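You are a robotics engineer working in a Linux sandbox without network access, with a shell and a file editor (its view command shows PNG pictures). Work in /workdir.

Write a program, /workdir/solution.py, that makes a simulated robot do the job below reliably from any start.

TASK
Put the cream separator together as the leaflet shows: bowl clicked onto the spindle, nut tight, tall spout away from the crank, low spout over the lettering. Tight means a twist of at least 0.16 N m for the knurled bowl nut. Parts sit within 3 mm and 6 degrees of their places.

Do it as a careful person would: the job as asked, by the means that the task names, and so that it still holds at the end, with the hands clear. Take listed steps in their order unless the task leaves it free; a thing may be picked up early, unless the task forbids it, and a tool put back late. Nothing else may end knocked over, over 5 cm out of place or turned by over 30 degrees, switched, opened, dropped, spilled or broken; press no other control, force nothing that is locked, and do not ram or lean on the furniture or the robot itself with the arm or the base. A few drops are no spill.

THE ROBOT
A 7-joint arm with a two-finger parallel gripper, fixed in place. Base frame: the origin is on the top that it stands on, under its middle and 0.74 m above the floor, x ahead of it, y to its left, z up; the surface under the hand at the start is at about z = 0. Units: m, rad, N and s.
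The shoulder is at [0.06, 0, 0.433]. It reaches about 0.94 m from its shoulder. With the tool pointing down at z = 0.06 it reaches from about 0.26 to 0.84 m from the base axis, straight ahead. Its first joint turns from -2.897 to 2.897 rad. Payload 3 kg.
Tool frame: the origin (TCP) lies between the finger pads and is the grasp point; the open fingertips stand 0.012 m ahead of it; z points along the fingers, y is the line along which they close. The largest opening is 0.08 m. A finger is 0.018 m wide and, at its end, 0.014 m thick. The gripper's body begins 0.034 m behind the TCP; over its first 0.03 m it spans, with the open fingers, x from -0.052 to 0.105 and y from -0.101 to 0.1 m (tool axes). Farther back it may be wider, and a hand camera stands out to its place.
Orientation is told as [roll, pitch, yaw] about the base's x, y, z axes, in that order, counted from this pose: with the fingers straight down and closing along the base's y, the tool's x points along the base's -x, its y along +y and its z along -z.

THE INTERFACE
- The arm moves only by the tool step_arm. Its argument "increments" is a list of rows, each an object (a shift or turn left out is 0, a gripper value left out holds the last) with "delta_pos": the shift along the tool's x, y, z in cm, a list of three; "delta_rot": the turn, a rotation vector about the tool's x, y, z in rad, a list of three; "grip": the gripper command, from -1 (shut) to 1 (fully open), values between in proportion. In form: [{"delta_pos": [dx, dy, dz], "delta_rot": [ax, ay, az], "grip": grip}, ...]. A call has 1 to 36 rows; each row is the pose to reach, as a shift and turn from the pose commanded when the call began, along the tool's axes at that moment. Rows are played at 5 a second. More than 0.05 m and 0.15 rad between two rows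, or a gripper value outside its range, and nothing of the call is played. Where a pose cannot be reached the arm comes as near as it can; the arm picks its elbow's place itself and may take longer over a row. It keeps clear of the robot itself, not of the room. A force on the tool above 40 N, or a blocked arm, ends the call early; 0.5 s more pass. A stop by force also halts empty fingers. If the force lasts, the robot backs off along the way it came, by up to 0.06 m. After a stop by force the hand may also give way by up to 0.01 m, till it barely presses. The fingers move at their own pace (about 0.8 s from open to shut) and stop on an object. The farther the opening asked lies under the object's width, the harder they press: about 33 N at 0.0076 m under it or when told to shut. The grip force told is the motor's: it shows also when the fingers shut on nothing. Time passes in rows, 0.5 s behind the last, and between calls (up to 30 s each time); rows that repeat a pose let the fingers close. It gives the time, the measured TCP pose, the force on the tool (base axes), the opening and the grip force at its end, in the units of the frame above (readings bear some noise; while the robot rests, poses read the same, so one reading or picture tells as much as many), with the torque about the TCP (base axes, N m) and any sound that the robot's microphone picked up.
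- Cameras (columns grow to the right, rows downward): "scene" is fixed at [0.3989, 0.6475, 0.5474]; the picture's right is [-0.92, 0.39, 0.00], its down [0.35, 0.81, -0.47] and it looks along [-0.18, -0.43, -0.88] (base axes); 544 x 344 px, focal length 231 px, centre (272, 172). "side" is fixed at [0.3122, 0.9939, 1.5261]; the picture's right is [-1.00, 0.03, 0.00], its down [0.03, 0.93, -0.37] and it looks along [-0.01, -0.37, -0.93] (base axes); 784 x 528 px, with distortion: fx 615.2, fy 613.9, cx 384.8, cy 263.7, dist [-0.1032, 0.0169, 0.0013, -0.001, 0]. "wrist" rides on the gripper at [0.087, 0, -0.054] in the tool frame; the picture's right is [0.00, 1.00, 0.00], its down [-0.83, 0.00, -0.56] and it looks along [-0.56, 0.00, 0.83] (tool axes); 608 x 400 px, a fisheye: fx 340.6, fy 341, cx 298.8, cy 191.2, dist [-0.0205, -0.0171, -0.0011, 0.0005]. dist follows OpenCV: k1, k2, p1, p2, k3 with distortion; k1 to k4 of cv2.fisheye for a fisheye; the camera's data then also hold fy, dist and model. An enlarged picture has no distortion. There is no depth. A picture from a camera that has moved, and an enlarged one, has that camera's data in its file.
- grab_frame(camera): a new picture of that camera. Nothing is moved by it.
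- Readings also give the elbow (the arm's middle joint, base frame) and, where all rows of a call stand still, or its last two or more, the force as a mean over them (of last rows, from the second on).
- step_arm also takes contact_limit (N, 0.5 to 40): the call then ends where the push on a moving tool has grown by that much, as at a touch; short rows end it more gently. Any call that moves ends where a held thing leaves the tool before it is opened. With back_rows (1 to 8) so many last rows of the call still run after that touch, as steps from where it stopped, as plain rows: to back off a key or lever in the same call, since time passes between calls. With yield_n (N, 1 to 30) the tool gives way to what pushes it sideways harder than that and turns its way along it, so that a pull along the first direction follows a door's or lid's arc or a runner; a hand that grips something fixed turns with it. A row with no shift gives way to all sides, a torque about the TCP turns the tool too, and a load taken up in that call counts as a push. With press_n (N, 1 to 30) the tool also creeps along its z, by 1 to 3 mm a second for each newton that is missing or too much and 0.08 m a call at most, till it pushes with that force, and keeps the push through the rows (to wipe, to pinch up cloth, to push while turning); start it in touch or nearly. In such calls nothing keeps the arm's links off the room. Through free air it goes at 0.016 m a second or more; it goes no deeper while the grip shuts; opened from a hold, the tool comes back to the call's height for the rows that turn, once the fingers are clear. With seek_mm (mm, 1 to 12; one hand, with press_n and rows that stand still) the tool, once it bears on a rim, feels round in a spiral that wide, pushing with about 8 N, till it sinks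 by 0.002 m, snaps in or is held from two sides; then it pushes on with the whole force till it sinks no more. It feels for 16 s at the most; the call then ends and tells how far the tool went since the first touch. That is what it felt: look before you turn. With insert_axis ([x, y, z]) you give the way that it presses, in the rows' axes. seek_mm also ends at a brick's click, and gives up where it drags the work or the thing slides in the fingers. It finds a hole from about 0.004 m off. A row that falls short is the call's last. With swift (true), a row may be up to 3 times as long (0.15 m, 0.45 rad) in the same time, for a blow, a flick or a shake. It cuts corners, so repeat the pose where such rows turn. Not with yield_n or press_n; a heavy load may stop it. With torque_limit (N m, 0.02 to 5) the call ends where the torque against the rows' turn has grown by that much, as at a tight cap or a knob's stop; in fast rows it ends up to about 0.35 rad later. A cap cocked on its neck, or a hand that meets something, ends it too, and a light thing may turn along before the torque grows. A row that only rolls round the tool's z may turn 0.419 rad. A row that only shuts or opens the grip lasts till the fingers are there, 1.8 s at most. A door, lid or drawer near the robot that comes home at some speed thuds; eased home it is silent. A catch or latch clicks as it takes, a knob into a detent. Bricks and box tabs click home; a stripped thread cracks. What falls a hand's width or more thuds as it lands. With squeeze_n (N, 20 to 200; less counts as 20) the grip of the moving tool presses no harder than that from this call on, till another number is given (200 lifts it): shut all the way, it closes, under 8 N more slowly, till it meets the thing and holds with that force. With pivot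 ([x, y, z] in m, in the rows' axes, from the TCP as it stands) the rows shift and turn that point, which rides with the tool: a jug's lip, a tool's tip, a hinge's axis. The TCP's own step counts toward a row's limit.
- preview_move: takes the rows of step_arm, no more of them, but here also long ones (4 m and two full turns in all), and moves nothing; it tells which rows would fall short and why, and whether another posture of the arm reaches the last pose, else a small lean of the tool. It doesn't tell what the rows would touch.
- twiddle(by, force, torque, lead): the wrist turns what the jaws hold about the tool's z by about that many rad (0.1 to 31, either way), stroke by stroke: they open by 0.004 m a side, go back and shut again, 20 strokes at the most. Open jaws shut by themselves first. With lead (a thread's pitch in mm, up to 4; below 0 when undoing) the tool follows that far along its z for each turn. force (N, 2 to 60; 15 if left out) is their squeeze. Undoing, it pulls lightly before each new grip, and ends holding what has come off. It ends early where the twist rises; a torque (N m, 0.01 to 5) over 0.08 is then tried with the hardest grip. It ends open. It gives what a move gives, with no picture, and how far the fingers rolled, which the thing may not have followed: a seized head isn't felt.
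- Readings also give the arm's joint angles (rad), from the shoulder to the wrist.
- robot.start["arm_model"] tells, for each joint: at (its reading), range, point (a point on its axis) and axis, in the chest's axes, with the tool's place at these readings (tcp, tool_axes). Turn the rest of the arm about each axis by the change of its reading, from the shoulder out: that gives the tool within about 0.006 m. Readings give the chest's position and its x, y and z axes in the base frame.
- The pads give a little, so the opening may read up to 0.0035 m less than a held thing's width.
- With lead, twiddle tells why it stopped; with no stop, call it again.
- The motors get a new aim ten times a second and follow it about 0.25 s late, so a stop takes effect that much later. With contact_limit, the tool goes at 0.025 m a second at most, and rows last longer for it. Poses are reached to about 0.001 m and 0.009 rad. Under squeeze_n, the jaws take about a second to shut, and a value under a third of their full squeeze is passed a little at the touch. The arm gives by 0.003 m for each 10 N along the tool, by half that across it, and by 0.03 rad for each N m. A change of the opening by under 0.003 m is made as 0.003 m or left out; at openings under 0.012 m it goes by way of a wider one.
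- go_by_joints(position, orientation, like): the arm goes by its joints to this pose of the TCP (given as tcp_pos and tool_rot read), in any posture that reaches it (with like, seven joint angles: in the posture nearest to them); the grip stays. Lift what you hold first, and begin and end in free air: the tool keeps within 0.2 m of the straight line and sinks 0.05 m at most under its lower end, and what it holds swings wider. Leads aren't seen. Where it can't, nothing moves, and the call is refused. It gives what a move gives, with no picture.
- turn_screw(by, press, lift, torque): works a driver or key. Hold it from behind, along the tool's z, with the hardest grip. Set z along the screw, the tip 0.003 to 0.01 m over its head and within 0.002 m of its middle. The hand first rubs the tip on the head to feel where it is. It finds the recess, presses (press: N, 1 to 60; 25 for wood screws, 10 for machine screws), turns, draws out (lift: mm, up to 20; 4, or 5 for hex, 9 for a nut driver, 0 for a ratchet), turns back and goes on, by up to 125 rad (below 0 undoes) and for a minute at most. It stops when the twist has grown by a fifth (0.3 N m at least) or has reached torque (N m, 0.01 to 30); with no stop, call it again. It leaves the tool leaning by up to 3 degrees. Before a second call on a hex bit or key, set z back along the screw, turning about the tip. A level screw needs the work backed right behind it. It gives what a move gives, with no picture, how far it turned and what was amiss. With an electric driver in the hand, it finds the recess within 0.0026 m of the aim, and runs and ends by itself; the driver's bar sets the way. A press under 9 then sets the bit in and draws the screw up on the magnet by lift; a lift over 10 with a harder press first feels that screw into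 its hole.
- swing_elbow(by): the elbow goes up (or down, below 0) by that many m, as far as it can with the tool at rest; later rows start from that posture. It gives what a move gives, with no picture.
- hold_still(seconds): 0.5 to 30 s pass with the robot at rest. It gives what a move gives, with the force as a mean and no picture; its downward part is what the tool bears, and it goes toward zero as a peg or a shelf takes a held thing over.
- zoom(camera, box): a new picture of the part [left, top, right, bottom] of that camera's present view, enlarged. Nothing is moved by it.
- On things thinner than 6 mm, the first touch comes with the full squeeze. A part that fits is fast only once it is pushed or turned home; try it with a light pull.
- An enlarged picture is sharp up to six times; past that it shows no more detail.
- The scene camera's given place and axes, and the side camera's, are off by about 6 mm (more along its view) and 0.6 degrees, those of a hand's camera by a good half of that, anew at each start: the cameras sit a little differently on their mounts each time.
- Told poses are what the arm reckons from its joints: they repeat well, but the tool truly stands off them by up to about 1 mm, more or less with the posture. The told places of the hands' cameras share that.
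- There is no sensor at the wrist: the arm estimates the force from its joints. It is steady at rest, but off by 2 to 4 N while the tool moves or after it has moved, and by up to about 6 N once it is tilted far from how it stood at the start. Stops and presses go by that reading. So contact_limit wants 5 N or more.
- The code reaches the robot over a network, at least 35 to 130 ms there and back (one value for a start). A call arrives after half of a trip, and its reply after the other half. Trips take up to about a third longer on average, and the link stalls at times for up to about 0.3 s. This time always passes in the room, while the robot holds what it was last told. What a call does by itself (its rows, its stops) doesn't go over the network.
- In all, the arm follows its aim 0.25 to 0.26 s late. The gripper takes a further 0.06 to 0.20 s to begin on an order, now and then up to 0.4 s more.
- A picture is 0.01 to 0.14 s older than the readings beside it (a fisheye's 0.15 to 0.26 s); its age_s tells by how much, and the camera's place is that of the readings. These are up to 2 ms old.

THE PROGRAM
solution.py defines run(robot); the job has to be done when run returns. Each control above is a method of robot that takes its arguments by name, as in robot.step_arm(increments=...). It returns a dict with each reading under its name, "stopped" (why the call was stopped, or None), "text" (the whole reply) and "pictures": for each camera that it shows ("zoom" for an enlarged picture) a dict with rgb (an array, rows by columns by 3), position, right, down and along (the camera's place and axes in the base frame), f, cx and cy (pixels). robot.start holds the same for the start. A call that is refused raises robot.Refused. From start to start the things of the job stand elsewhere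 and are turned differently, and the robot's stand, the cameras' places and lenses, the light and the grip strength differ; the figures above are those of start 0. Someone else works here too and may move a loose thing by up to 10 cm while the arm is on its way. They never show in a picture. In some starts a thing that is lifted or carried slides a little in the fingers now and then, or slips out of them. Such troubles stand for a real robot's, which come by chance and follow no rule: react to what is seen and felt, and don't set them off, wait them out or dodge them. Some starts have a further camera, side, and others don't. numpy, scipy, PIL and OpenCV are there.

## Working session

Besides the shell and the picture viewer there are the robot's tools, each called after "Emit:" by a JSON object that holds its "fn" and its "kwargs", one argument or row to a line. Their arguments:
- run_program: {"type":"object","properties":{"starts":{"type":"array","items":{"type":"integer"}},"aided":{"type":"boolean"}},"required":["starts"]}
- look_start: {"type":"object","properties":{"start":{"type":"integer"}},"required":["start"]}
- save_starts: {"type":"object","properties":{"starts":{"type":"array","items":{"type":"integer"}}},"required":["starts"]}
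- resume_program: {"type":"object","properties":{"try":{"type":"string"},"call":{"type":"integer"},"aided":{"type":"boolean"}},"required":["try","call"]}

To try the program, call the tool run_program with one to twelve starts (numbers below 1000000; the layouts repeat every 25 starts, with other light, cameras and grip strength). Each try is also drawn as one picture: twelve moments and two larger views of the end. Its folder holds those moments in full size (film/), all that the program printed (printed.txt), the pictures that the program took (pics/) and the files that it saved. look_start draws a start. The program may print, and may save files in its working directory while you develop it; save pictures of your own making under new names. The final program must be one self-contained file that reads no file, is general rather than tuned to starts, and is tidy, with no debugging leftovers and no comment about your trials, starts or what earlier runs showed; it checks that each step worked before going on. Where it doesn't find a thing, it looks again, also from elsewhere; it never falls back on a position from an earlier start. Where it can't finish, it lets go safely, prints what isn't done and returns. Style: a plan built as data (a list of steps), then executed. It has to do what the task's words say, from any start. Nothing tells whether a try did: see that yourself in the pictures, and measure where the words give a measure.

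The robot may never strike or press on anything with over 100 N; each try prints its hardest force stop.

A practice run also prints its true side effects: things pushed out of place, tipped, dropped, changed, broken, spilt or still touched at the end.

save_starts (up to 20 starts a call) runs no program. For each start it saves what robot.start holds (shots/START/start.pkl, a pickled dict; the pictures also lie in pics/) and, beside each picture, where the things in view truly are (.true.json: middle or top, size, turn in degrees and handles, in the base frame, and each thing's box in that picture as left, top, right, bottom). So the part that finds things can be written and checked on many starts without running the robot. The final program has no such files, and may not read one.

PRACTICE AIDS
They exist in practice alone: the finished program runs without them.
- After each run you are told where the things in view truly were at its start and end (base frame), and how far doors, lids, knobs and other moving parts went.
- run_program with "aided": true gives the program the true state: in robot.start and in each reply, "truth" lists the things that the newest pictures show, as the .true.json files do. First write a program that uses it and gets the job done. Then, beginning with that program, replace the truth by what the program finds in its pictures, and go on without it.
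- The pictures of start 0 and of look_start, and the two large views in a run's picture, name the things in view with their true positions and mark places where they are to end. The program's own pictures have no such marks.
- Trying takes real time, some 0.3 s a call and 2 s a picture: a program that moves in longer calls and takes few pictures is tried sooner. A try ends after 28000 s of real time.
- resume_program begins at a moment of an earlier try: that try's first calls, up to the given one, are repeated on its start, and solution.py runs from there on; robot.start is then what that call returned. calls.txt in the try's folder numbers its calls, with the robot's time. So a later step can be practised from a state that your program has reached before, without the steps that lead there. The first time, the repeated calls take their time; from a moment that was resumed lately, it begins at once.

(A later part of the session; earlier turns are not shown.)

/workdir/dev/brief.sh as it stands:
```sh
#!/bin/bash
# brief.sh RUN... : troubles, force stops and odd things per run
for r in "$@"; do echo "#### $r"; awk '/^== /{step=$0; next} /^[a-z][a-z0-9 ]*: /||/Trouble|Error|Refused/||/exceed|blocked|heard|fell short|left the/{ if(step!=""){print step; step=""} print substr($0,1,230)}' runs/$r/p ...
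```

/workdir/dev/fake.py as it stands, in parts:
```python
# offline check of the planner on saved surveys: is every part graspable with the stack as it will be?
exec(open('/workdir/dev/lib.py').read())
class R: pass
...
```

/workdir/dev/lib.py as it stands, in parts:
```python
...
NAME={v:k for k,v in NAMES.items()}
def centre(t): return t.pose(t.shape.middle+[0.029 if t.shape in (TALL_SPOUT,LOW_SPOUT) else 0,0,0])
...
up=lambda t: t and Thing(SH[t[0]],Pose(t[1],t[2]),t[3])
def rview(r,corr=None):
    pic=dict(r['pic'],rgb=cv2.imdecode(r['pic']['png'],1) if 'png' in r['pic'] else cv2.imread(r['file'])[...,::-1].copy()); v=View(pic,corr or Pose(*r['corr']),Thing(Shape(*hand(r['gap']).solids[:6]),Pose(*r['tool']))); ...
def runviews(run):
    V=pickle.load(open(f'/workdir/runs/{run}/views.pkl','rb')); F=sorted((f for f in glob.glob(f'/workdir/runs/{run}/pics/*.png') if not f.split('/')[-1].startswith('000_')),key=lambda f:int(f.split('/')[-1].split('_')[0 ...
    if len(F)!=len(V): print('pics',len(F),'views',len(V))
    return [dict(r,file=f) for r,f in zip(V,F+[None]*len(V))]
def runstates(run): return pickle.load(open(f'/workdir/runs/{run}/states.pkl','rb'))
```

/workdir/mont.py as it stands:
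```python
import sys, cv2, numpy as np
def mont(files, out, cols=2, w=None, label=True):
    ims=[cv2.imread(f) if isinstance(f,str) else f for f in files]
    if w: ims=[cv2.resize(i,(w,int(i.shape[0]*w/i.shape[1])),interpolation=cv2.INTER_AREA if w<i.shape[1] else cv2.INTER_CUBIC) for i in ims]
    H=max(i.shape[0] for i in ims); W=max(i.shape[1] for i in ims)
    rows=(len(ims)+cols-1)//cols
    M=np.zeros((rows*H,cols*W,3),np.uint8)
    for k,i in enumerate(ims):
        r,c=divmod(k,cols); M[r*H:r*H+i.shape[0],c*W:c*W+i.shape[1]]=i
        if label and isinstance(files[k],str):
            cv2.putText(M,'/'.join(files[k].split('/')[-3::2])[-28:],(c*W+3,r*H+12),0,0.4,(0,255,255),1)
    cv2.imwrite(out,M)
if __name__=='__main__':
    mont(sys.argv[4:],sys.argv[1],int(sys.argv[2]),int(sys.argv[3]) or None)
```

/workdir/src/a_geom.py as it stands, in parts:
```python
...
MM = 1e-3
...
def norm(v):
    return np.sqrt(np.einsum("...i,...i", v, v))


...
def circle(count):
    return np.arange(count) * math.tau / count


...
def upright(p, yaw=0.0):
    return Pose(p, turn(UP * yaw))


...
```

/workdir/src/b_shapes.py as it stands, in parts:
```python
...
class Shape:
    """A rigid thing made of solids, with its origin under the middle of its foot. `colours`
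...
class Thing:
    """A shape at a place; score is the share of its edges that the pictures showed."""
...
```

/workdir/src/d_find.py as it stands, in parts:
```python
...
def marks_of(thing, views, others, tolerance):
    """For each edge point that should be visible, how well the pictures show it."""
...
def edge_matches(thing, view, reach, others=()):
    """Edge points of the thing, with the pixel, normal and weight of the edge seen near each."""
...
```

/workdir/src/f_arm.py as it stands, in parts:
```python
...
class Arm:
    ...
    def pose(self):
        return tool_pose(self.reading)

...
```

Emit:
{"fn": "run_program", "kwargs": {
  "starts": [0,1,2,3,6,7,8,9],
  "aided": true
}}

```text
start 0: the program ran to its end; ended at 145 s after 92 calls; force stops 0; side effects: none; picture: runs/021_start0/film.png
truly, at the start (base frame, m): copper distributor middle [0.72, 0.14, 0.012], turned 160.0 degrees; skimming disc middle [0.516, 0.311, 0.022], turned 135.0 degrees; skimming disc middle [0.369, 0.536, 0.021], turned -28.0 degrees; skimming disc middle [0.476, 0.429, 0.021], turned 114.0 degrees; skimming disc middle [0.226, 0.502, 0.022], turned 130.0 degrees; skimming disc middle [0.294, 0.591, 0.022], turned 112.0 degrees; skimming disc middle [0.199, 0.682, 0.022], turned 107.0 degrees; brass top disc middle [0.58, 0.247, 0.023], turned 135.0 degrees; bowl hood middle [0.315, 0.194, 0.064], turned 135.0 degrees; tall milk spout middle [0.446, 0.011, 0.054], turned -58.0 degrees; low cream spout middle [0.511, 0.173, 0.031], turned -45.0 degrees; float chamber middle [0.117, 0.548, 0.03], turned 135.0 degrees; copper float middle [0.01, 0.707, 0.023], turned 82.0 degrees; milk tank middle [-0.035, 0.58, 0.044], turned 135.0 degrees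; tank stopper middle [0.069, 0.378, 0.017], turned -46.0 degrees; bowl bottom middle [0.375, 0.308, 0.04], turned 149.0 degrees
truly, at the end (base frame, m): copper distributor middle [0.72, 0.14, 0.012], turned 160.0 degrees; skimming disc middle [0.516, 0.311, 0.022], turned 135.0 degrees; skimming disc middle [0.369, 0.536, 0.021], turned -28.0 degrees; skimming disc middle [0.476, 0.429, 0.021], turned 114.0 degrees; skimming disc middle [0.226, 0.502, 0.022], turned 130.0 degrees; skimming disc middle [0.294, 0.591, 0.022], turned 112.0 degrees; skimming disc middle [0.199, 0.682, 0.022], turned 107.0 degrees; brass top disc middle [0.58, 0.247, 0.023], turned 135.0 degrees; bowl hood middle [0.315, 0.194, 0.064], turned 135.0 degrees; tall milk spout middle [0.446, 0.011, 0.054], turned -58.0 degrees; low cream spout middle [0.511, 0.173, 0.031], turned -45.0 degrees; float chamber middle [0.117, 0.548, 0.03], turned 135.0 degrees; copper float middle [0.01, 0.707, 0.023], turned 82.0 degrees; milk tank middle [-0.035, 0.58, 0.044], turned 135.0 degrees; tank stopper middle [0.069, 0.378, 0.017], turned -46.0 degrees; bowl bottom middle [0.375, 0.308, 0.04], turned 149.0 degrees
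99.1 yaw -166 s0.70 err [-1.1 0.1 -0.5] true tilt 99 moved [-0.1 -0.1 -0.4]
  grasp (0.1s): cost inf 
  grasp (0.1s): cost inf 
bowl bottom: there is no room for the hand round it
Stopped: the bowl bottom would not go on. Not done: bowl bottom, distributor, disc 1, disc 2, disc 3, disc 4, disc 5, disc 6, top disc, hood, nut, tall spout, low spout, float chamber, float, tank, stopper.
    #92 step7  t144.8 p[-127.4 -79.1 491.1] e[-0.2 0.1 0.4]r5 j0.38,0.01 F[0.3 -1.6 1.6] g80.1/0 
-------------------------------------------------------------------------------------------------------------------------------------------------------------------------------------------------------------------------------------------------------------------------------------------------------------------------------------------------------------------------------------------------------------------------------------------------------------------------------------------------------------------------------------------------------------------------------------------------------------------------------------------------------------------------------------------------------------------------------------------------------------------------------------------------------------------------------------------------------------------------------------------------------------------------------------------------------------------------------------------------------------------------------------------------------------------------------------------------------------------------------------------------------------------------------------------------------------------------------------------------------------------------------------------------------------------------------------------------------------------------------------------------------------------------------------------------------------------------------------------------------------------------------------------------------------------------------------------------------------------------------------------------------------------------------------------------------------------------------------------------------------------------------------------------------------------------------------------------------------------------------------------------------------------------------------------------------------------------------------------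-------------------------------------------------------------------------------------done real 414s

start 1: the program ran to its end; ended at 519 s after 298 calls; force stops 0; side effects: none; picture: runs/021_start1/film.png
truly, at the start (base frame, m): copper distributor middle [0.544, -0.058, 0.018], turned -113.0 degrees; skimming disc middle [0.481, 0.205, 0.022], turned 135.0 degrees; skimming disc middle [0.4, 0.27, 0.022], turned -127.0 degrees; skimming disc middle [0.368, 0.348, 0.022], turned -53.0 degrees; skimming disc middle [0.047, 0.269, 0.022], turned -111.0 degrees; skimming disc middle [0.285, 0.443, 0.022], turned 142.0 degrees; skimming disc middle [0.163, 0.523, 0.022], turned 135.0 degrees; brass top disc middle [0.544, 0.142, 0.023], turned 135.0 degrees; bowl hood middle [0.224, -0.012, 0.034], turned 138.0 degrees; tall milk spout middle [0.403, -0.126, 0.052], turned 110.0 degrees; low cream spout middle [0.476, 0.067, 0.031], turned -45.0 degrees; float chamber middle [0.1, 0.378, 0.03], turned 137.0 degrees; copper float middle [0.011, 0.711, 0.013], turned 119.0 degrees; milk tank middle [-0.071, 0.474, 0.044], turned 135.0 degrees; tank stopper middle [-0.013, 0.319, 0.018], turned 48.0 degrees; bowl bottom middle [0.361, 0.17, 0.073], turned 135.0 degrees
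truly, at the end (base frame, m): copper distributor middle [0.215, 0.258, 0.124], turned -115.0 degrees; skimming disc middle [0.216, 0.258, 0.184], turned 158.0 degrees; skimming disc middle [0.216, 0.258, 0.154], turned -67.0 degrees; skimming disc middle [0.215, 0.258, 0.134], turned -10.0 degrees; skimming disc middle [0.216, 0.258, 0.164], turned 98.0 degrees; skimming disc middle [0.215, 0.258, 0.174], turned 125.0 degrees; skimming disc middle [0.215, 0.258, 0.144], turned 115.0 degrees; brass top disc middle [0.216, 0.258, 0.194], turned 156.0 degrees; bowl hood middle [0.228, -0.016, 0.034], turned 138.0 degrees; tall milk spout middle [0.402, -0.128, 0.052], turned 110.0 degrees; low cream spout middle [0.476, 0.067, 0.031], turned -45.0 degrees; float chamber middle [0.1, 0.378, 0.03], turned 137.0 degrees; copper float middle [0.011, 0.711, 0.013], turned 119.0 degrees; milk tank middle [-0.071, 0.474, 0.044], turned 135.0 degrees; tank stopper middle [-0.013, 0.319, 0.018], turned 48.0 degrees; bowl bottom middle [0.216, 0.258, 0.169], turned -158.0 degrees
.2 -0.2 -0.0]r3 j1.07,0.75 F[-0.8 -1.3 1.6] g80.0/0 
  inspect@297: HOOD [-199.0 131.2 23.7] tilt 89.9 yaw 94 s0.75 err [-0.4 -0.0 -1.1] true tilt 90 moved [-0.5 0.2 0.3]
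  grasp (0.1s): cost inf 
  grasp (0.1s): cost inf 
hood: there is no room for the hand round it
Stopped: the hood would not go on. Not done: hood, nut, tall spout, low spout, float chamber, float, tank, stopper.
    #298 step7  t518.5 p[-225.4 165.2 490.7] e[-0.6 0.9 -0.2]r4 j0.57,0.30 F[0.3 -0.4 -1.2] g80.0/0 
--------------------------------------------------------------------------------------------------------------------------------------------------------------------------------------------------------------------------------------------------------------------------------------------------------------------------------------------------------------------------------------------------------------------------------------------------------------------------------------------------------------------------------------------------------------------------------------------------------------------------------------------------------------------------------------------------------------------------------------------------------------------------------------------------------------------------------------------------------------------------------------------------------------------------------------------------------------------------------------------------------------------------------------------------------------------------------------------------------------------------------------------------------------------------------------------------------------------------------------------------------------------------------------------------------------------------------------------------------------------------------------------------------------------------------------------------------------------------------------------------------------------------------------------------------------------------------------------------------------------------------------------------------------------------------------------------------------------------------------------------------------------------------------------------------------------------------------------------------------------------------------------------------------------------------------------------------------------------------------------------------------------------------------------------------------------------------done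 real 982s

start 2: the program ran to its end; ended at 897 s after 437 calls; force stops 0; side effects: none; picture: runs/021_start2/film.png
truly, at the start (base frame, m): copper distributor middle [0.706, 0.071, 0.012], turned 165.0 degrees; skimming disc middle [0.551, 0.276, 0.022], turned 135.0 degrees; skimming disc middle [0.524, 0.371, 0.022], turned 41.0 degrees; skimming disc middle [0.433, 0.429, 0.022], turned -16.0 degrees; skimming disc middle [0.344, 0.465, 0.022], turned -52.0 degrees; skimming disc middle [0.297, 0.53, 0.022], turned 135.0 degrees; skimming disc middle [0.233, 0.594, 0.022], turned 135.0 degrees; brass top disc middle [0.615, 0.212, 0.023], turned 135.0 degrees; bowl hood middle [0.362, 0.129, 0.064], turned -83.0 degrees; tall milk spout middle [0.423, -0.029, 0.048], turned -91.0 degrees; low cream spout middle [0.547, 0.138, 0.031], turned -45.0 degrees; float chamber middle [0.162, 0.421, 0.03], turned -168.0 degrees; copper float middle [0.001, 0.717, 0.013], turned 166.0 degrees; milk tank middle [0.027, 0.534, 0.044], turned 41.0 degrees; tank stopper middle [0.078, 0.361, 0.016], turned -46.0 degrees; bowl bottom middle [0.431, 0.24, 0.073], turned 135.0 degrees
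truly, at the end (base frame, m): copper distributor middle [0.286, 0.329, 0.124], turned -156.0 degrees; skimming disc middle [0.287, 0.329, 0.184], turned 166.0 degrees; skimming disc middle [0.287, 0.329, 0.144], turned 46.0 degrees; skimming disc middle [0.287, 0.329, 0.134], turned 35.0 degrees; skimming disc middle [0.286, 0.329, 0.154], turned -52.0 degrees; skimming disc middle [0.286, 0.329, 0.174], turned 129.0 degrees; skimming disc middle [0.286, 0.329, 0.164], turned 128.0 degrees; brass top disc middle [0.286, 0.329, 0.194], turned 173.0 degrees; bowl hood middle [0.286, 0.329, 0.166], turned -53.0 degrees; tall milk spout middle [0.306, 0.308, 0.172], turned -46.0 degrees; low cream spout middle [0.305, 0.35, 0.229], turned 46.0 degrees; float chamber middle [0.285, 0.33, 0.262], turned -17.0 degrees; copper float middle [0.284, 0.33, 0.265], turned 111.0 degrees; milk tank middle [0.285, 0.33, 0.307], turned 8.0 degrees; tank stopper middle [0.077, 0.361, 0.016], turned -48.0 degrees; bowl bottom middle [0.286, 0.329, 0.169], turned 133.0 degrees
 STOPPER [170.4 84.8 7.5] tilt 92.7 yaw -105 s0.60 err [-1.2 0.1 -0.6] true tilt 98 moved [0.2 -0.2 -0.4]
  inspect@436: STOPPER [170.4 84.8 7.5] tilt 92.5 yaw -169 s0.60 err [-1.2 0.1 -0.4] true tilt 98 moved [0.2 -0.2 -0.3]
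  grasp (0.1s): cost inf 
  grasp (0.1s): cost inf 
stopper: there is no room for the hand round it
Stopped: the stopper would not go on. Not done: stopper.
    #437 step7  t896.5 p[192.5 101.5 489.9] e[-0.3 -1.0 0.1]r5 j0.43,0.09 F[-0.2 -0.9 -0.7] g80.1/0 
--------------------------------------------------------------------------------------------------------------------------------------------------------------------------------------------------------------------------------------------------------------------------------------------------------------------------------------------------------------------------------------------------------------------------------------------------------------------------------------------------------------------------------------------------------------------------------------------------------------------------------------------------------------------------------------------------------------------------------------------------------------------------------------------------------------------------------------------------------------------------------------------------------------------------------------------------------------------------------------------------------------------------------------------------------------------------------------------------------------------------------------------------------------------------------------------------------------------------------------------------------------------------------------------------------------------------------------------------------------------------------------------------------------------------------------------------------------------------------------------------------------------------------------------------------------------------------------------------------------------------------------------------------------------------------------------------------------------------------------------------------------------------------------------------------------------------------------------------------------------------------------------------------------------------------------------------------------------------------------------------------------------------------------------------------------------------------done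 real 2442s

start 3: the program ran to its end; ended at 129 s after 78 calls; force stops 0; side effects: none; picture: runs/021_start3/film.png
truly, at the start (base frame, m): copper distributor middle [0.537, -0.342, 0.012], turned 144.0 degrees; skimming disc middle [0.585, -0.095, 0.022], turned 90.0 degrees; skimming disc middle [0.572, -0.003, 0.022], turned 162.0 degrees; skimming disc middle [0.619, 0.086, 0.022], turned -18.0 degrees; skimming disc middle [0.598, 0.208, 0.022], turned 58.0 degrees; skimming disc middle [0.621, 0.336, 0.022], turned 167.0 degrees; skimming disc middle [0.478, 0.25, 0.022], turned -84.0 degrees; brass top disc middle [0.585, -0.185, 0.023], turned 90.0 degrees; bowl hood middle [0.319, -0.02, 0.064], turned 85.0 degrees; tall milk spout middle [0.257, -0.198, 0.047], turned 135.0 degrees; low cream spout middle [0.484, -0.19, 0.031], turned -90.0 degrees; float chamber middle [0.47, 0.355, 0.03], turned 90.0 degrees; copper float middle [0.577, 0.615, 0.013], turned 120.0 degrees; milk tank middle [0.385, 0.485, 0.044], turned 90.0 degrees; tank stopper middle [0.286, 0.274, 0.04], turned 97.0 degrees; bowl bottom middle [0.478, 0.015, 0.033], turned 25.0 degrees
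truly, at the end (base frame, m): copper distributor middle [0.537, -0.342, 0.012], turned 144.0 degrees; skimming disc middle [0.585, -0.095, 0.022], turned 90.0 degrees; skimming disc middle [0.572, -0.003, 0.022], turned 162.0 degrees; skimming disc middle [0.619, 0.086, 0.022], turned -18.0 degrees; skimming disc middle [0.598, 0.208, 0.022], turned 58.0 degrees; skimming disc middle [0.621, 0.336, 0.022], turned 167.0 degrees; skimming disc middle [0.478, 0.25, 0.022], turned -84.0 degrees; brass top disc middle [0.585, -0.185, 0.023], turned 90.0 degrees; bowl hood middle [0.319, -0.02, 0.064], turned 85.0 degrees; tall milk spout middle [0.257, -0.198, 0.047], turned 135.0 degrees; low cream spout middle [0.484, -0.19, 0.031], turned -90.0 degrees; float chamber middle [0.47, 0.355, 0.03], turned 90.0 degrees; copper float middle [0.577, 0.615, 0.013], turned 120.0 degrees; milk tank middle [0.385, 0.485, 0.044], turned 90.0 degrees; tank stopper middle [0.286, 0.274, 0.04], turned 97.0 degrees; bowl bottom middle [0.478, 0.015, 0.033], turned 25.0 degrees
106.0 yaw 115 s0.63 err [0.1 0.6 -0.4] true tilt 106 moved [-0.0 0.0 -0.3]
  grasp (0.0s): cost inf 
  grasp (0.0s): cost inf 
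bowl bottom: there is no room for the hand round it
Stopped: the bowl bottom would not go on. Not done: bowl bottom, distributor, disc 1, disc 2, disc 3, disc 4, disc 5, disc 6, top disc, hood, nut, tall spout, low spout, float chamber, float, tank, stopper.
    #78 step7  t128.8 p[-111.8 -73.4 491.7] e[-0.2 0.4 0.5]r5 j0.33,0.02 F[-0.9 0.3 -1.1] g80.0/0 
--------------------------------------------------------------------------------------------------------------------------------------------------------------------------------------------------------------------------------------------------------------------------------------------------------------------------------------------------------------------------------------------------------------------------------------------------------------------------------------------------------------------------------------------------------------------------------------------------------------------------------------------------------------------------------------------------------------------------------------------------------------------------------------------------------------------------------------------------------------------------------------------------------------------------------------------------------------------------------------------------------------------------------------------------------------------------------------------------------------------------------------------------------------------------------------------------------------------------------------------------------------------------------------------------------------------------------------------------------------------------------------------------------------------------------------------------------------------------------------------------------------------------------------------------------------------------------------------------------------------------------------------------------------------------------------------------------------------------------------------------------------------------------------------------------------------------------------------------------------------------------------------------------------------------------------------------------------------------------------------------------------------------------------------------------------------------------done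 real 376s

start 6: the program ran to its end; ended at 142 s after 101 calls; force stops 0; side effects: none; picture: runs/021_start6/film.png
truly, at the start (base frame, m): copper distributor middle [0.503, -0.276, 0.018], turned -123.0 degrees; skimming disc middle [0.535, -0.045, 0.022], turned 90.0 degrees; skimming disc middle [0.535, 0.045, 0.022], turned 90.0 degrees; skimming disc middle [0.535, 0.135, 0.022], turned 90.0 degrees; skimming disc middle [0.506, 0.232, 0.022], turned 81.0 degrees; skimming disc middle [0.535, 0.315, 0.022], turned 90.0 degrees; skimming disc middle [0.562, 0.473, 0.022], turned -144.0 degrees; brass top disc middle [0.535, -0.135, 0.023], turned 90.0 degrees; bowl hood middle [0.285, 0.05, 0.064], turned 165.0 degrees; tall milk spout middle [0.284, -0.158, 0.054], turned -106.0 degrees; low cream spout middle [0.434, -0.139, 0.031], turned -90.0 degrees; float chamber middle [0.43, 0.39, 0.03], turned 16.0 degrees; copper float middle [0.401, 0.646, 0.013], turned -111.0 degrees; milk tank middle [0.335, 0.535, 0.044], turned 90.0 degrees; tank stopper middle [0.218, 0.355, 0.009], turned 5.0 degrees; bowl bottom middle [0.41, 0.024, 0.033], turned 0.0 degrees
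truly, at the end (base frame, m): copper distributor middle [0.503, -0.276, 0.018], turned -123.0 degrees; skimming disc middle [0.535, -0.045, 0.022], turned 90.0 degrees; skimming disc middle [0.535, 0.045, 0.022], turned 90.0 degrees; skimming disc middle [0.535, 0.135, 0.022], turned 90.0 degrees; skimming disc middle [0.506, 0.232, 0.022], turned 81.0 degrees; skimming disc middle [0.535, 0.315, 0.022], turned 90.0 degrees; skimming disc middle [0.562, 0.473, 0.022], turned -144.0 degrees; brass top disc middle [0.535, -0.135, 0.023], turned 90.0 degrees; bowl hood middle [0.285, 0.05, 0.064], turned 165.0 degrees; tall milk spout middle [0.284, -0.158, 0.054], turned -106.0 degrees; low cream spout middle [0.434, -0.139, 0.031], turned -90.0 degrees; float chamber middle [0.43, 0.39, 0.03], turned 16.0 degrees; copper float middle [0.401, 0.646, 0.013], turned -111.0 degrees; milk tank middle [0.335, 0.535, 0.044], turned 90.0 degrees; tank stopper middle [0.218, 0.355, 0.009], turned 5.0 degrees; bowl bottom middle [0.41, 0.024, 0.033], turned 0.0 degrees
 106.0 yaw 101 s0.61 err [-1.3 -0.2 -2.5] true tilt 106 moved [0.0 0.1 0.1]
  grasp (0.0s): cost inf 
  grasp (0.0s): cost inf 
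bowl bottom: there is no room for the hand round it
Stopped: the bowl bottom would not go on. Not done: bowl bottom, distributor, disc 1, disc 2, disc 3, disc 4, disc 5, disc 6, top disc, hood, nut, tall spout, low spout, float chamber, float, tank, stopper.
    #101 step7  t141.6 p[-152.9 -54.4 490.5] e[-0.8 0.2 0.0]r2 j0.37,0.09 F[0.4 1.5 1.3] g79.9/0 
--------------------------------------------------------------------------------------------------------------------------------------------------------------------------------------------------------------------------------------------------------------------------------------------------------------------------------------------------------------------------------------------------------------------------------------------------------------------------------------------------------------------------------------------------------------------------------------------------------------------------------------------------------------------------------------------------------------------------------------------------------------------------------------------------------------------------------------------------------------------------------------------------------------------------------------------------------------------------------------------------------------------------------------------------------------------------------------------------------------------------------------------------------------------------------------------------------------------------------------------------------------------------------------------------------------------------------------------------------------------------------------------------------------------------------------------------------------------------------------------------------------------------------------------------------------------------------------------------------------------------------------------------------------------------------------------------------------------------------------------------------------------------------------------------------------------------------------------------------------------------------------------------------------------------------------------------------------------------------------------------------------------------------------------------------------------------------done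 real 425s

start 7: the program ran to its end; ended at 705 s after 322 calls; force stops 0; side effects: none; picture: runs/021_start7/film.png
truly, at the start (base frame, m): copper distributor middle [0.721, 0.142, 0.022], turned -26.0 degrees; skimming disc middle [0.551, 0.276, 0.022], turned 135.0 degrees; skimming disc middle [0.488, 0.34, 0.022], turned 135.0 degrees; skimming disc middle [0.455, 0.44, 0.022], turned 110.0 degrees; skimming disc middle [0.328, 0.533, 0.022], turned 0.0 degrees; skimming disc middle [0.25, 0.464, 0.022], turned -163.0 degrees; skimming disc middle [0.246, 0.632, 0.022], turned 75.0 degrees; brass top disc middle [0.615, 0.212, 0.023], turned 135.0 degrees; bowl hood middle [0.322, 0.134, 0.064], turned 119.0 degrees; tall milk spout middle [0.433, -0.046, 0.046], turned -134.0 degrees; low cream spout middle [0.547, 0.138, 0.031], turned -45.0 degrees; float chamber middle [0.152, 0.513, 0.03], turned 135.0 degrees; copper float middle [0.091, 0.716, 0.023], turned 87.0 degrees; milk tank middle [0.0, 0.544, 0.044], turned 135.0 degrees; tank stopper middle [0.056, 0.353, 0.009], turned 60.0 degrees; bowl bottom middle [0.431, 0.24, 0.073], turned 135.0 degrees
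truly, at the end (base frame, m): copper distributor middle [0.286, 0.329, 0.124], turned 18.0 degrees; skimming disc middle [0.286, 0.328, 0.164], turned 174.0 degrees; skimming disc middle [0.286, 0.329, 0.184], turned -145.0 degrees; skimming disc middle [0.286, 0.329, 0.154], turned 129.0 degrees; skimming disc middle [0.286, 0.328, 0.174], turned -24.0 degrees; skimming disc middle [0.286, 0.328, 0.134], turned -174.0 degrees; skimming disc middle [0.286, 0.328, 0.144], turned 58.0 degrees; brass top disc middle [0.287, 0.329, 0.194], turned 155.0 degrees; bowl hood middle [0.286, 0.329, 0.166], turned 124.0 degrees; tall milk spout middle [0.263, 0.311, 0.172], turned -142.0 degrees; low cream spout middle [0.547, 0.138, 0.031], turned -45.0 degrees; float chamber middle [0.152, 0.513, 0.03], turned 135.0 degrees; copper float middle [0.091, 0.716, 0.023], turned 87.0 degrees; milk tank middle [0.0, 0.544, 0.044], turned 135.0 degrees; tank stopper middle [0.056, 0.353, 0.009], turned 60.0 degrees; bowl bottom middle [0.286, 0.329, 0.169], turned 145.0 degrees
3] e[0.0 0.1 0.7]r4 j-0.00,-0.00 F[1.4 -0.3 1.3] g79.6/0 
  inspect@321: TALL_SPOUT [0.3 0.5 118.2] tilt 0.3 yaw 82 s0.84 err [0.2 0.1 -0.9] true tilt 0 moved [-0.1 0.3 0.1]
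  grasp (0.7s): cost inf 
  grasp (0.7s): cost inf 
tall spout: there is no room for the hand round it
Stopped: the tall spout would not go on. Not done: tall spout, low spout, float chamber, float, tank, stopper.
    #322 step3  t705.2 p[5.2 -29.7 490.3] e[-0.1 -0.8 0.6]r6 j0.01,0.00 F[1.5 0.7 0.0] g79.6/0 
--------------------------------------------------------------------------------------------------------------------------------------------------------------------------------------------------------------------------------------------------------------------------------------------------------------------------------------------------------------------------------------------------------------------------------------------------------------------------------------------------------------------------------------------------------------------------------------------------------------------------------------------------------------------------------------------------------------------------------------------------------------------------------------------------------------------------------------------------------------------------------------------------------------------------------------------------------------------------------------------------------------------------------------------------------------------------------------------------------------------------------------------------------------------------------------------------------------------------------------------------------------------------------------------------------------------------------------------------------------------------------------------------------------------------------------------------------------------------------------------------------------------------------------------------------------------------------------------------------------------------------------------------------------------------------------------------------------------------------------------------------------------------------------------------------------------------------------------------------------------------------------------------------------------------------------------------------------------------------------------------------------------------------------------------------------------------------done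 real 1853s

start 8: the program ran to its end; ended at 140 s after 93 calls; force stops 0; side effects: none; picture: runs/021_start8/film.png
truly, at the start (base frame, m): copper distributor middle [0.62, 0.124, 0.022], turned -88.0 degrees; skimming disc middle [0.445, 0.241, 0.022], turned 135.0 degrees; skimming disc middle [0.415, 0.315, 0.022], turned 36.0 degrees; skimming disc middle [0.318, 0.368, 0.022], turned 135.0 degrees; skimming disc middle [0.272, 0.438, 0.022], turned 10.0 degrees; skimming disc middle [0.21, 0.504, 0.022], turned 74.0 degrees; skimming disc middle [0.136, 0.578, 0.022], turned -65.0 degrees; brass top disc middle [0.509, 0.177, 0.023], turned 135.0 degrees; bowl hood middle [0.244, 0.104, 0.064], turned 160.0 degrees; tall milk spout middle [0.376, -0.102, 0.052], turned -27.0 degrees; low cream spout middle [0.441, 0.102, 0.031], turned -45.0 degrees; float chamber middle [0.055, 0.388, 0.03], turned 121.0 degrees; copper float middle [0.001, 0.731, 0.023], turned 130.0 degrees; milk tank middle [-0.043, 0.521, 0.044], turned 4.0 degrees; tank stopper middle [-0.12, 0.336, 0.009], turned 18.0 degrees; bowl bottom middle [0.306, 0.18, 0.033], turned -77.0 degrees
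truly, at the end (base frame, m): copper distributor middle [0.62, 0.124, 0.022], turned -88.0 degrees; skimming disc middle [0.445, 0.241, 0.022], turned 135.0 degrees; skimming disc middle [0.415, 0.315, 0.022], turned 36.0 degrees; skimming disc middle [0.318, 0.368, 0.022], turned 135.0 degrees; skimming disc middle [0.272, 0.438, 0.022], turned 10.0 degrees; skimming disc middle [0.21, 0.504, 0.022], turned 74.0 degrees; skimming disc middle [0.136, 0.578, 0.022], turned -65.0 degrees; brass top disc middle [0.509, 0.177, 0.023], turned 135.0 degrees; bowl hood middle [0.244, 0.104, 0.064], turned 160.0 degrees; tall milk spout middle [0.376, -0.102, 0.052], turned -27.0 degrees; low cream spout middle [0.441, 0.102, 0.031], turned -45.0 degrees; float chamber middle [0.055, 0.388, 0.03], turned 121.0 degrees; copper float middle [0.001, 0.731, 0.023], turned 130.0 degrees; milk tank middle [-0.043, 0.521, 0.044], turned 4.0 degrees; tank stopper middle [-0.12, 0.336, 0.009], turned 18.0 degrees; bowl bottom middle [0.306, 0.18, 0.033], turned -77.0 degrees
06.2 yaw -29 s0.71 err [-0.0 -0.5 0.2] true tilt 106 moved [-0.1 -0.0 0.1]
  grasp (0.0s): cost inf 
  grasp (0.0s): cost inf 
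bowl bottom: there is no room for the hand round it
Stopped: the bowl bottom would not go on. Not done: bowl bottom, distributor, disc 1, disc 2, disc 3, disc 4, disc 5, disc 6, top disc, hood, nut, tall spout, low spout, float chamber, float, tank, stopper.
    #93 step7  t140.4 p[-173.1 -40.6 491.2] e[-0.5 0.2 0.7]r7 j0.12,0.04 F[-1.2 2.3 -0.6] g80.1/0 
--------------------------------------------------------------------------------------------------------------------------------------------------------------------------------------------------------------------------------------------------------------------------------------------------------------------------------------------------------------------------------------------------------------------------------------------------------------------------------------------------------------------------------------------------------------------------------------------------------------------------------------------------------------------------------------------------------------------------------------------------------------------------------------------------------------------------------------------------------------------------------------------------------------------------------------------------------------------------------------------------------------------------------------------------------------------------------------------------------------------------------------------------------------------------------------------------------------------------------------------------------------------------------------------------------------------------------------------------------------------------------------------------------------------------------------------------------------------------------------------------------------------------------------------------------------------------------------------------------------------------------------------------------------------------------------------------------------------------------------------------------------------------------------------------------------------------------------------------------------------------------------------------------------------------------------------------------------------------------------------------------------------------------------------------------------------------------done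 real 438s

start 9: the program ran to its end; ended at 134 s after 92 calls; force stops 0; side effects: none; picture: runs/021_start9/film.png
truly, at the start (base frame, m): copper distributor middle [0.569, -0.23, 0.022], turned -166.0 degrees; skimming disc middle [0.535, -0.045, 0.022], turned 90.0 degrees; skimming disc middle [0.535, 0.045, 0.022], turned 90.0 degrees; skimming disc middle [0.267, 0.128, 0.022], turned 96.0 degrees; skimming disc middle [0.574, 0.219, 0.022], turned 74.0 degrees; skimming disc middle [0.57, 0.328, 0.022], turned 96.0 degrees; skimming disc middle [0.578, 0.418, 0.022], turned -149.0 degrees; brass top disc middle [0.535, -0.135, 0.023], turned 90.0 degrees; bowl hood middle [0.262, 0.007, 0.064], turned -24.0 degrees; tall milk spout middle [0.267, -0.218, 0.055], turned 18.0 degrees; low cream spout middle [0.434, -0.139, 0.031], turned -90.0 degrees; float chamber middle [0.407, 0.376, 0.03], turned -17.0 degrees; copper float middle [0.485, 0.66, 0.013], turned 65.0 degrees; milk tank middle [0.381, 0.535, 0.044], turned 90.0 degrees; tank stopper middle [0.243, 0.309, 0.013], turned 27.0 degrees; bowl bottom middle [0.38, 0.008, 0.033], turned -156.0 degrees
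truly, at the end (base frame, m): copper distributor middle [0.569, -0.23, 0.022], turned -166.0 degrees; skimming disc middle [0.535, -0.045, 0.022], turned 90.0 degrees; skimming disc middle [0.535, 0.045, 0.022], turned 90.0 degrees; skimming disc middle [0.267, 0.128, 0.022], turned 96.0 degrees; skimming disc middle [0.574, 0.219, 0.022], turned 74.0 degrees; skimming disc middle [0.57, 0.328, 0.022], turned 96.0 degrees; skimming disc middle [0.578, 0.418, 0.022], turned -149.0 degrees; brass top disc middle [0.535, -0.135, 0.023], turned 90.0 degrees; bowl hood middle [0.262, 0.007, 0.064], turned -24.0 degrees; tall milk spout middle [0.267, -0.218, 0.055], turned 18.0 degrees; low cream spout middle [0.434, -0.139, 0.031], turned -90.0 degrees; float chamber middle [0.407, 0.376, 0.03], turned -17.0 degrees; copper float middle [0.485, 0.66, 0.013], turned 65.0 degrees; milk tank middle [0.381, 0.535, 0.044], turned 90.0 degrees; tank stopper middle [0.243, 0.309, 0.013], turned 27.0 degrees; bowl bottom middle [0.38, 0.008, 0.033], turned -156.0 degrees
t 106.7 yaw -66 s0.66 err [1.6 -0.2 -0.7] true tilt 106 moved [-0.3 0.1 0.2]
  grasp (0.0s): cost inf 
  grasp (0.0s): cost inf 
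bowl bottom: there is no room for the hand round it
Stopped: the bowl bottom would not go on. Not done: bowl bottom, distributor, disc 1, disc 2, disc 3, disc 4, disc 5, disc 6, top disc, hood, nut, tall spout, low spout, float chamber, float, tank, stopper.
    #92 step7  t133.5 p[-171.3 -27.7 491.1] e[0.2 0.2 0.2]r5 j0.32,0.09 F[-2.4 2.4 0.7] g80.0/0 
--------------------------------------------------------------------------------------------------------------------------------------------------------------------------------------------------------------------------------------------------------------------------------------------------------------------------------------------------------------------------------------------------------------------------------------------------------------------------------------------------------------------------------------------------------------------------------------------------------------------------------------------------------------------------------------------------------------------------------------------------------------------------------------------------------------------------------------------------------------------------------------------------------------------------------------------------------------------------------------------------------------------------------------------------------------------------------------------------------------------------------------------------------------------------------------------------------------------------------------------------------------------------------------------------------------------------------------------------------------------------------------------------------------------------------------------------------------------------------------------------------------------------------------------------------------------------------------------------------------------------------------------------------------------------------------------------------------------------------------------------------------------------------------------------------------------------------------------------------------------------------------------------------------------------------------------------------------------------------------------------------------------------------------------------------------------------------done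 real 367s
```

```bash
cd /workdir; grep -E "spin@|TALL" runs/021_start7/printed.txt | cut -c1-170 | head -14; sed -n '/^== 11 /,$p' runs/021_start7/printed.txt | cut -c1-190 | head -32; dev/brief.sh runs/021_start{1,2,7} 2>/dev/null | head -5;  dev/brief.sh 021_start1 021_start2 021_start7 | head -50
```

```text
  spin@39: LOW_SPOUT [-290.1 -49.4 1.5] tilt 0.8 yaw 180 s0.77 err [0.3 0.2 0.8] true tilt 0 was 0 off
  spin@41: TALL_SPOUT [-367.6 124.8 2.3] tilt 15.6 yaw -177 s0.72 err [38.8 -0.7 8.3] true tilt 16 was 89 off
     TALL_SPOUT [-367.6 124.8 2.3] tilt 15.6 yaw -177 s0.72 err [38.8 -0.7 8.3] true tilt 16
  inspect@265: TALL_SPOUT [-367.8 123.4 2.6] tilt 16.0 yaw -179 s0.70 err [40.4 -0.5 8.3] true tilt 16 moved [1.0 0.6 0.3]
  in_hand@270: TALL_SPOUT [-368.9 123.2 42.9] tilt 15.9 yaw -178 s0.60 err [40.4 0.2 7.8] true tilt 16 moved [0.1 -0.3 -0.2]
  in_hand@270: TALL_SPOUT [-368.9 123.2 42.9] tilt 15.9 yaw -178 s0.60 err [40.4 0.2 7.8] true tilt 16 moved [0.1 -0.3 -0.2]
  in_hand@273: TALL_SPOUT [-0.5 1.0 247.1] tilt 0.4 yaw -180 s0.59 err [41.9 -0.2 -0.6] true tilt 0 moved [0.4 0.0 -0.0]
  in_hand@273: TALL_SPOUT [-0.3 1.1 247.0] tilt 0.3 yaw -173 s0.63 err [44.1 2.4 -0.8] true tilt 0 moved [0.4 0.1 -0.1]
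  in_hand@275: TALL_SPOUT [0.2 0.4 248.0] tilt 0.1 yaw -179 s0.61 err [43.5 -2.2 -0.9] true tilt 1 moved [-0.3 0.2 0.3]
  in_hand@275: TALL_SPOUT [0.1 0.4 248.1] tilt 0.1 yaw -179 s0.61 err [43.5 -2.3 -0.8] true tilt 1 moved [-0.2 0.2 0.3]
  spin@287: TALL_SPOUT [0.0 -0.1 118.7] tilt 0.7 yaw 82 s0.87 err [0.7 0.1 -0.5] true tilt 0 was -98 off
  spin@289: TALL_SPOUT [1.1 -0.2 119.0] tilt 1.1 yaw 83 s0.75 err [0.3 0.4 -0.3] true tilt 0 was -98 off
  spin@291: TALL_SPOUT [0.7 0.8 119.3] tilt 0.5 yaw 83 s0.74 err [0.1 -0.1 0.3] true tilt 0 was -98 off
  inspect@294: TALL_SPOUT [-0.3 0.5 118.6] tilt 0.3 yaw 82 s0.85 err [0.6 -0.2 -0.5] true tilt 0 moved [0.6 -0.2 -0.7]
== 11 tall spout after call 261 real 1659s
  grasp (1.8s): cost 5.2 lean 0 tool tilt 16
    #262 step1  t591.5 p[0.3 1.2 280.9] e[-0.4 -0.1 -0.2]r0 j0.50,0.15 F[1.8 -1.0 1.1] g20.5/0 
    #263 step18  t595.8 p[-183.4 -31.9 229.9] e[-0.1 0.7 0.1]r5 j0.13,0.65 F[1.4 -0.9 0.1] g20.5/0 
    #264 step18  t600.0 p[-399.8 112.7 145.8] e[1.0 0.6 1.3]r7 j0.12,1.17 F[1.0 0.1 1.6] g20.5/0 
  inspect@265: TALL_SPOUT [-367.8 123.4 2.6] tilt 16.0 yaw -179 s0.70 err [40.4 -0.5 8.3] true tilt 16 moved [1.0 0.6 0.3]
    #266 step4  t602.0 p[-400.7 112.9 116.4] e[1.0 0.7 1.0]r8 j0.14,1.36 F[2.9 -1.1 1.0] g20.5/0 
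    #267 step1 {'contact_limit': 6} t603.5 p[-400.7 112.7 93.6] e[1.1 0.8 0.4]r8 j0.18,1.49 F[1.6 -1.4 0.6] g20.5/0 
    #268 step1  t604.6 p[-400.7 112.9 93.7] e[1.0 0.7 0.5]r8 j0.18,1.49 F[0.4 -1.0 1.8] g4.4/37 
    #269 step4  t606.0 p[-400.7 112.9 134.6] e[1.0 0.7 1.4]r10 j0.12,1.26 F[2.2 -1.4 -1.5] g4.4/37 
  in_hand@270: TALL_SPOUT [-368.9 123.2 42.9] tilt 15.9 yaw -178 s0.60 err [40.4 0.2 7.8] true tilt 16 moved [0.1 -0.3 -0.2]
  in_hand@270: TALL_SPOUT [-368.9 123.2 42.9] tilt 15.9 yaw -178 s0.60 err [40.4 0.2 7.8] true tilt 16 moved [0.1 -0.3 -0.2]
    #271 step18  t610.9 p[-60.6 -34.7 330.6] e[-0.2 0.5 0.5]r10 j0.54,0.23 F[2.3 -0.9 -0.7] g4.4/37 
    #272 step1  t611.6 p[-33.3 -32.8 332.3] e[-0.7 0.2 -0.1]r8 j0.59,0.21 F[0.7 0.1 -0.8] g4.4/37 
  in_hand@273: TALL_SPOUT [-0.5 1.0 247.1] tilt 0.4 yaw -180 s0.59 err [41.9 -0.2 -0.6] true tilt 0 moved [0.4 0.0 -0.0]
  in_hand@273: TALL_SPOUT [-0.3 1.1 247.0] tilt 0.3 yaw -173 s0.63 err [44.1 2.4 -0.8] true tilt 0 moved [0.4 0.1 -0.1]
    #274 step7  t614.2 p[-37.3 -29.6 332.8] e[-0.0 0.5 -0.1]r9 j0.59,0.23 F[0.8 0.0 -1.8] g4.4/37 
  in_hand@275: TALL_SPOUT [0.2 0.4 248.0] tilt 0.1 yaw -179 s0.61 err [43.5 -2.2 -0.9] true tilt 1 moved [-0.3 0.2 0.3]
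  in_hand@275: TALL_SPOUT [0.1 0.4 248.1] tilt 0.1 yaw -179 s0.61 err [43.5 -2.3 -0.8] true tilt 1 moved [-0.2 0.2 0.3]
    #276 step2  t615.9 p[-38.2 -28.6 316.6] e[-0.3 0.1 -0.1]r6 j0.60,0.22 F[0.0 -0.7 -0.6] g4.4/37 
    #277 step18 {'yield_n': 3, 'contact_limit': 10} t620.1 p[-37.9 -29.3 263.1] e[-0.1 0.8 0.2]r4 j0.64,0.12 F[0.0 -0.1 -0.4] g4.4/37 
    #278 step18 {'yield_n': 3, 'contact_limit': 10} t624.2 p[-38.6 -28.5 209.0] e[-0.0 -0.1 0.0]r22 j0.61,-0.06 F[0.7 -0.1 -0.9] g4.4/37 
    #279 step3 {'yield_n': 3, 'contact_limit': 10} t625.6 p[-39.5 -29.5 205.3] e[0.0 0.0 0.0]r0 j0.61,-0.07 F[1.4 -0.3 -1.0] g4.4/37 stopped in row 3: touch
    #280 step1  t626.5 p[-39.5 -29.6 205.4] e[0.1 0.0 0.1]r0 j0.61,-0.07 F[1.8 -0.3 0.5] g10.3/0 
    #281 step4  t627.9 p[-39.3 -29.4 260.6] e[-0.2 0.0 0.3]r0 j0.64,0.15 F[1.9 -0.6 0.8] g10.3/0 
    #282 step1  t629.5 p[-39.1 -29.4 260.4] e[-0.3 0.2 0.1]r0 j0.64,0.15 F[1.8 -0.8 0.7] g69.5/0 
    #283 step9  t631.9 p[5.9 -31.2 380.2] e[-0.3 0.4 -0.1]r4 j0.71,0.06 F[0.9 -0.4 -0.2] g69.5/0 
    #284 step2  t632.9 p[5.9 -31.2 440.5] e[-0.3 0.4 -0.1]r2 j0.68,0.08 F[1.8 0.0 -0.2] g69.5/0 
    #285 go_b0  t634.8 p[5.5 -31.2 440.3] e[0.1 -0.0 -0.2]r3 j0.08,0.01 F[1.8 0.5 0.1] g69.5/0 
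    #286 step6  t636.6 p[5.6 -30.9 380.3] e[-0.1 -0.1 -0.2]r3 j0.09,0.00 F[2.4 -1.2 0.1] g69.5/0 
  spin@287: TALL_SPOUT [0.0 -0.1 118.7] tilt 0.7 yaw 82 s0.87 err [0.7 0.1 -0.5] true tilt 0 was -98 off
    #288 step7  t640.0 p[-6.0 32.9 328.3] e[-0.4 -0.4 0.5]r4 j0.08,0.05 F[0.9 -0.2 2.5] g69.5/0 
#### runs/021_start1
#### runs/021_start2
#### runs/021_start7
#### 021_start1
== 0 bowl bottom after call 51 real 335s
    #67 step7 {'contact_limit': 30} t147.1 p[0.1 0.2 188.0] e[0.0 0.0 0.0]r0 j0.39,1.23 F[-0.9 -2.4 1.2] g15.9/43 heard: snap stopped in row 4: touch
== 9 hood after call 224 real 886s
     12 hood: there is no room for the hand round it
#### 021_start2
== 0 bowl bottom after call 41 real 320s
    #56 step7 {'contact_limit': 22} t117.8 p[-0.5 -0.3 188.2] e[0.0 0.0 0.0]r0 j0.62,1.96 F[1.8 -1.3 -1.6] g15.9/41 heard: snap stopped in row 4: touch
== 13 float chamber after call 320 real 2118s
      2 float chamber: there is no room for the forearm
== 16 stopper after call 387 real 2352s
     12 stopper: there is no room for the hand round it
#### 021_start7
== 0 bowl bottom after call 41 real 255s
    #56 step7 {'contact_limit': 22} t116.4 p[-0.3 0.9 188.1] e[0.0 0.0 0.0]r0 j0.67,1.93 F[-3.3 -1.7 -3.8] g15.6/37 heard: snap stopped in row 4: touch
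== 11 tall spout after call 261 real 1659s
tall spout: it does not sit right
     10 tall spout: there is no room for the hand round it
```

```bash
cd /workdir && python3 mont.py tmp/m.png 3 520 runs/021_start7/o041_TALL_SPOUT.jpg runs/021_start7/o265_TALL_SPOUT.jpg runs/021_start7/o287_TALL_SPOUT.jpg $(ls runs/021_start0/o*BOWL.jpg | head -1) $(ls runs/021_start1/o*HOOD.jpg | tail -1) $(ls runs/021_start2/o*STOPPER.jpg | tail -1)
```

```text
(no output)
```

View /workdir/tmp/m.png

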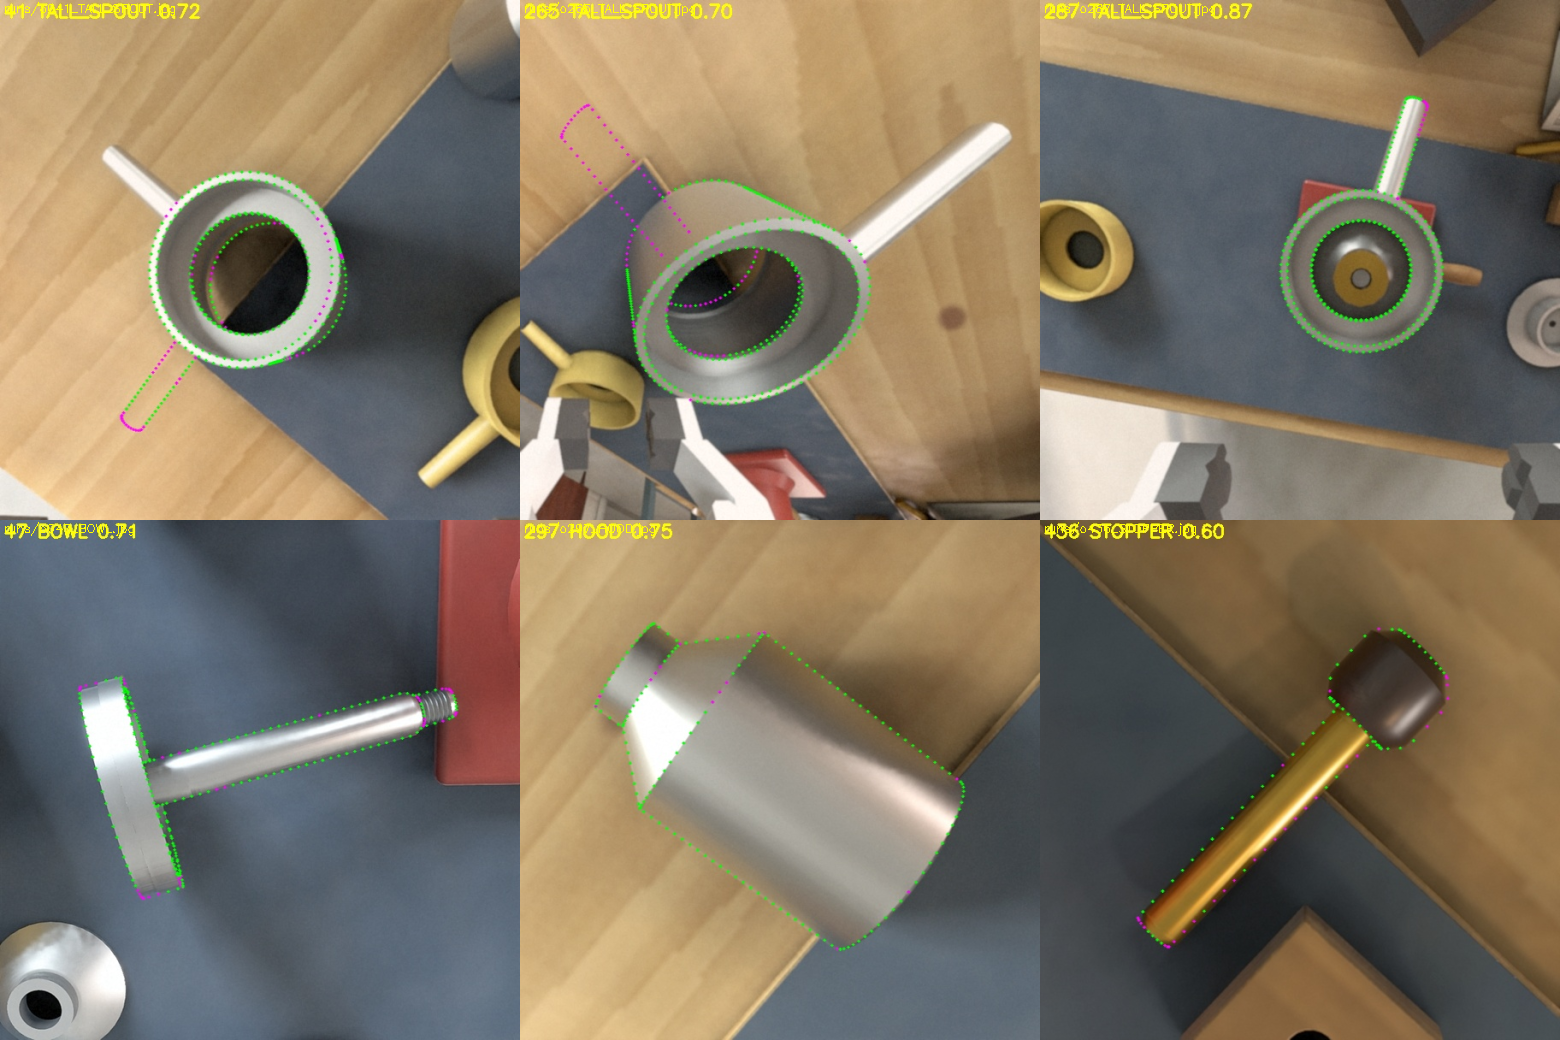

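```bash
cd /workdir && cat > tmp/p5.py <<'E'
exec(open('/workdir/dev/lib.py').read())
import re
def ev(t,views,mode):
    if mode==0: return (marks_of(t,views,(),1.5*MM)-0.5).sum()
    tube=Thing(Shape(t.shape.solids[1]),t.pose); s=0
    for v in views:
        if mode==1: s+=(edge_matches(t,v,2*MM)[3]-0.3).sum()
        else:
            w=edge_matches(tube,v,2*MM,[Thing(Shape(t.shape.solids[0]),t.pose)])[3]; s+=(w-0.3).sum() if mode==2 else (w**2-0.15).sum()
    return s
for s in (0,1,2,3,6,7,8,9):
    run=f'021_start{s}'; V=runviews(run); txt=open(f'runs/{run}/printed.txt').read(); S=runstates(run)[0]
    for call,name in re.findall(r'spin@(\d+): (\w+)',txt)[:2]:
        r=[r for r in V if r['call']==int(call)][0]; v=rview(r); t=[up(x) for x in S['loose'] if x[0]==name][0]
        tr=[x for x in r['truth'] if x['name']==NAME[t.shape]][0]
        T=[Thing(t.shape,t.pose@upright([0,0,0],y)) for y in circle(90)]; k=np.argmin([norm(centre(x)-tr['centre']) for x in T])
        far=np.array([min((i-k)%90,(k-i)%90)>4 for i in range(90)]); out=[]
        for mode in range(4):
            e=np.array([ev(x,[v],mode) for x in T]); m=np.median(e); out.append(f"{e[~far].max()-m:5.1f}/{e[far].max()-m:5.1f}")
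        print(s,name[:4],*out)
E
python3 tmp/p5.py
```

```text
0 LOW_  42.8/ 13.7  34.8/  6.7  35.1/  7.4  31.7/  6.3
0 TALL  40.5/  8.6  28.9/  6.2  28.0/  6.0  21.2/  4.0
1 LOW_  45.2/ 17.0  33.6/  5.5  33.2/  5.9  28.4/  4.8
1 TALL  43.8/ 16.1  32.2/  5.5  33.7/  6.5  28.1/  4.4
2 LOW_  45.1/ 14.4  35.8/  6.9  35.7/  7.8  30.5/  5.3
2 TALL  26.1/ 18.5  17.0/  8.4  17.9/  9.3  13.6/  5.0
3 LOW_  44.8/ 13.0  34.0/  5.0  33.3/  5.0  30.2/  4.4
3 TALL  41.1/ 13.3  31.8/  7.4  33.4/  7.9  30.7/  5.6
6 LOW_  43.7/ 14.6  35.0/  8.0  34.0/  8.1  29.6/  5.9
6 TALL  38.1/  8.3  28.1/  6.0  27.4/  7.2  22.2/  5.8
7 LOW_  43.4/ 15.8  31.5/  7.0  30.6/  6.9  26.3/  5.5
7 TALL  36.6/ 28.9  21.5/  9.1  23.3/  9.1  19.9/  5.0
8 LOW_  44.7/ 12.5  37.0/  7.3  36.2/  7.3  32.1/  5.8
8 TALL  40.0/ 15.7  28.3/  9.5  30.0/  9.2  23.2/  6.1
9 LOW_  45.3/ 16.1  38.4/  8.9  36.7/  8.6  32.1/  6.3
9 TALL  42.8/ 19.2  34.7/ 11.6  35.8/ 10.8  32.9/  7.8
```

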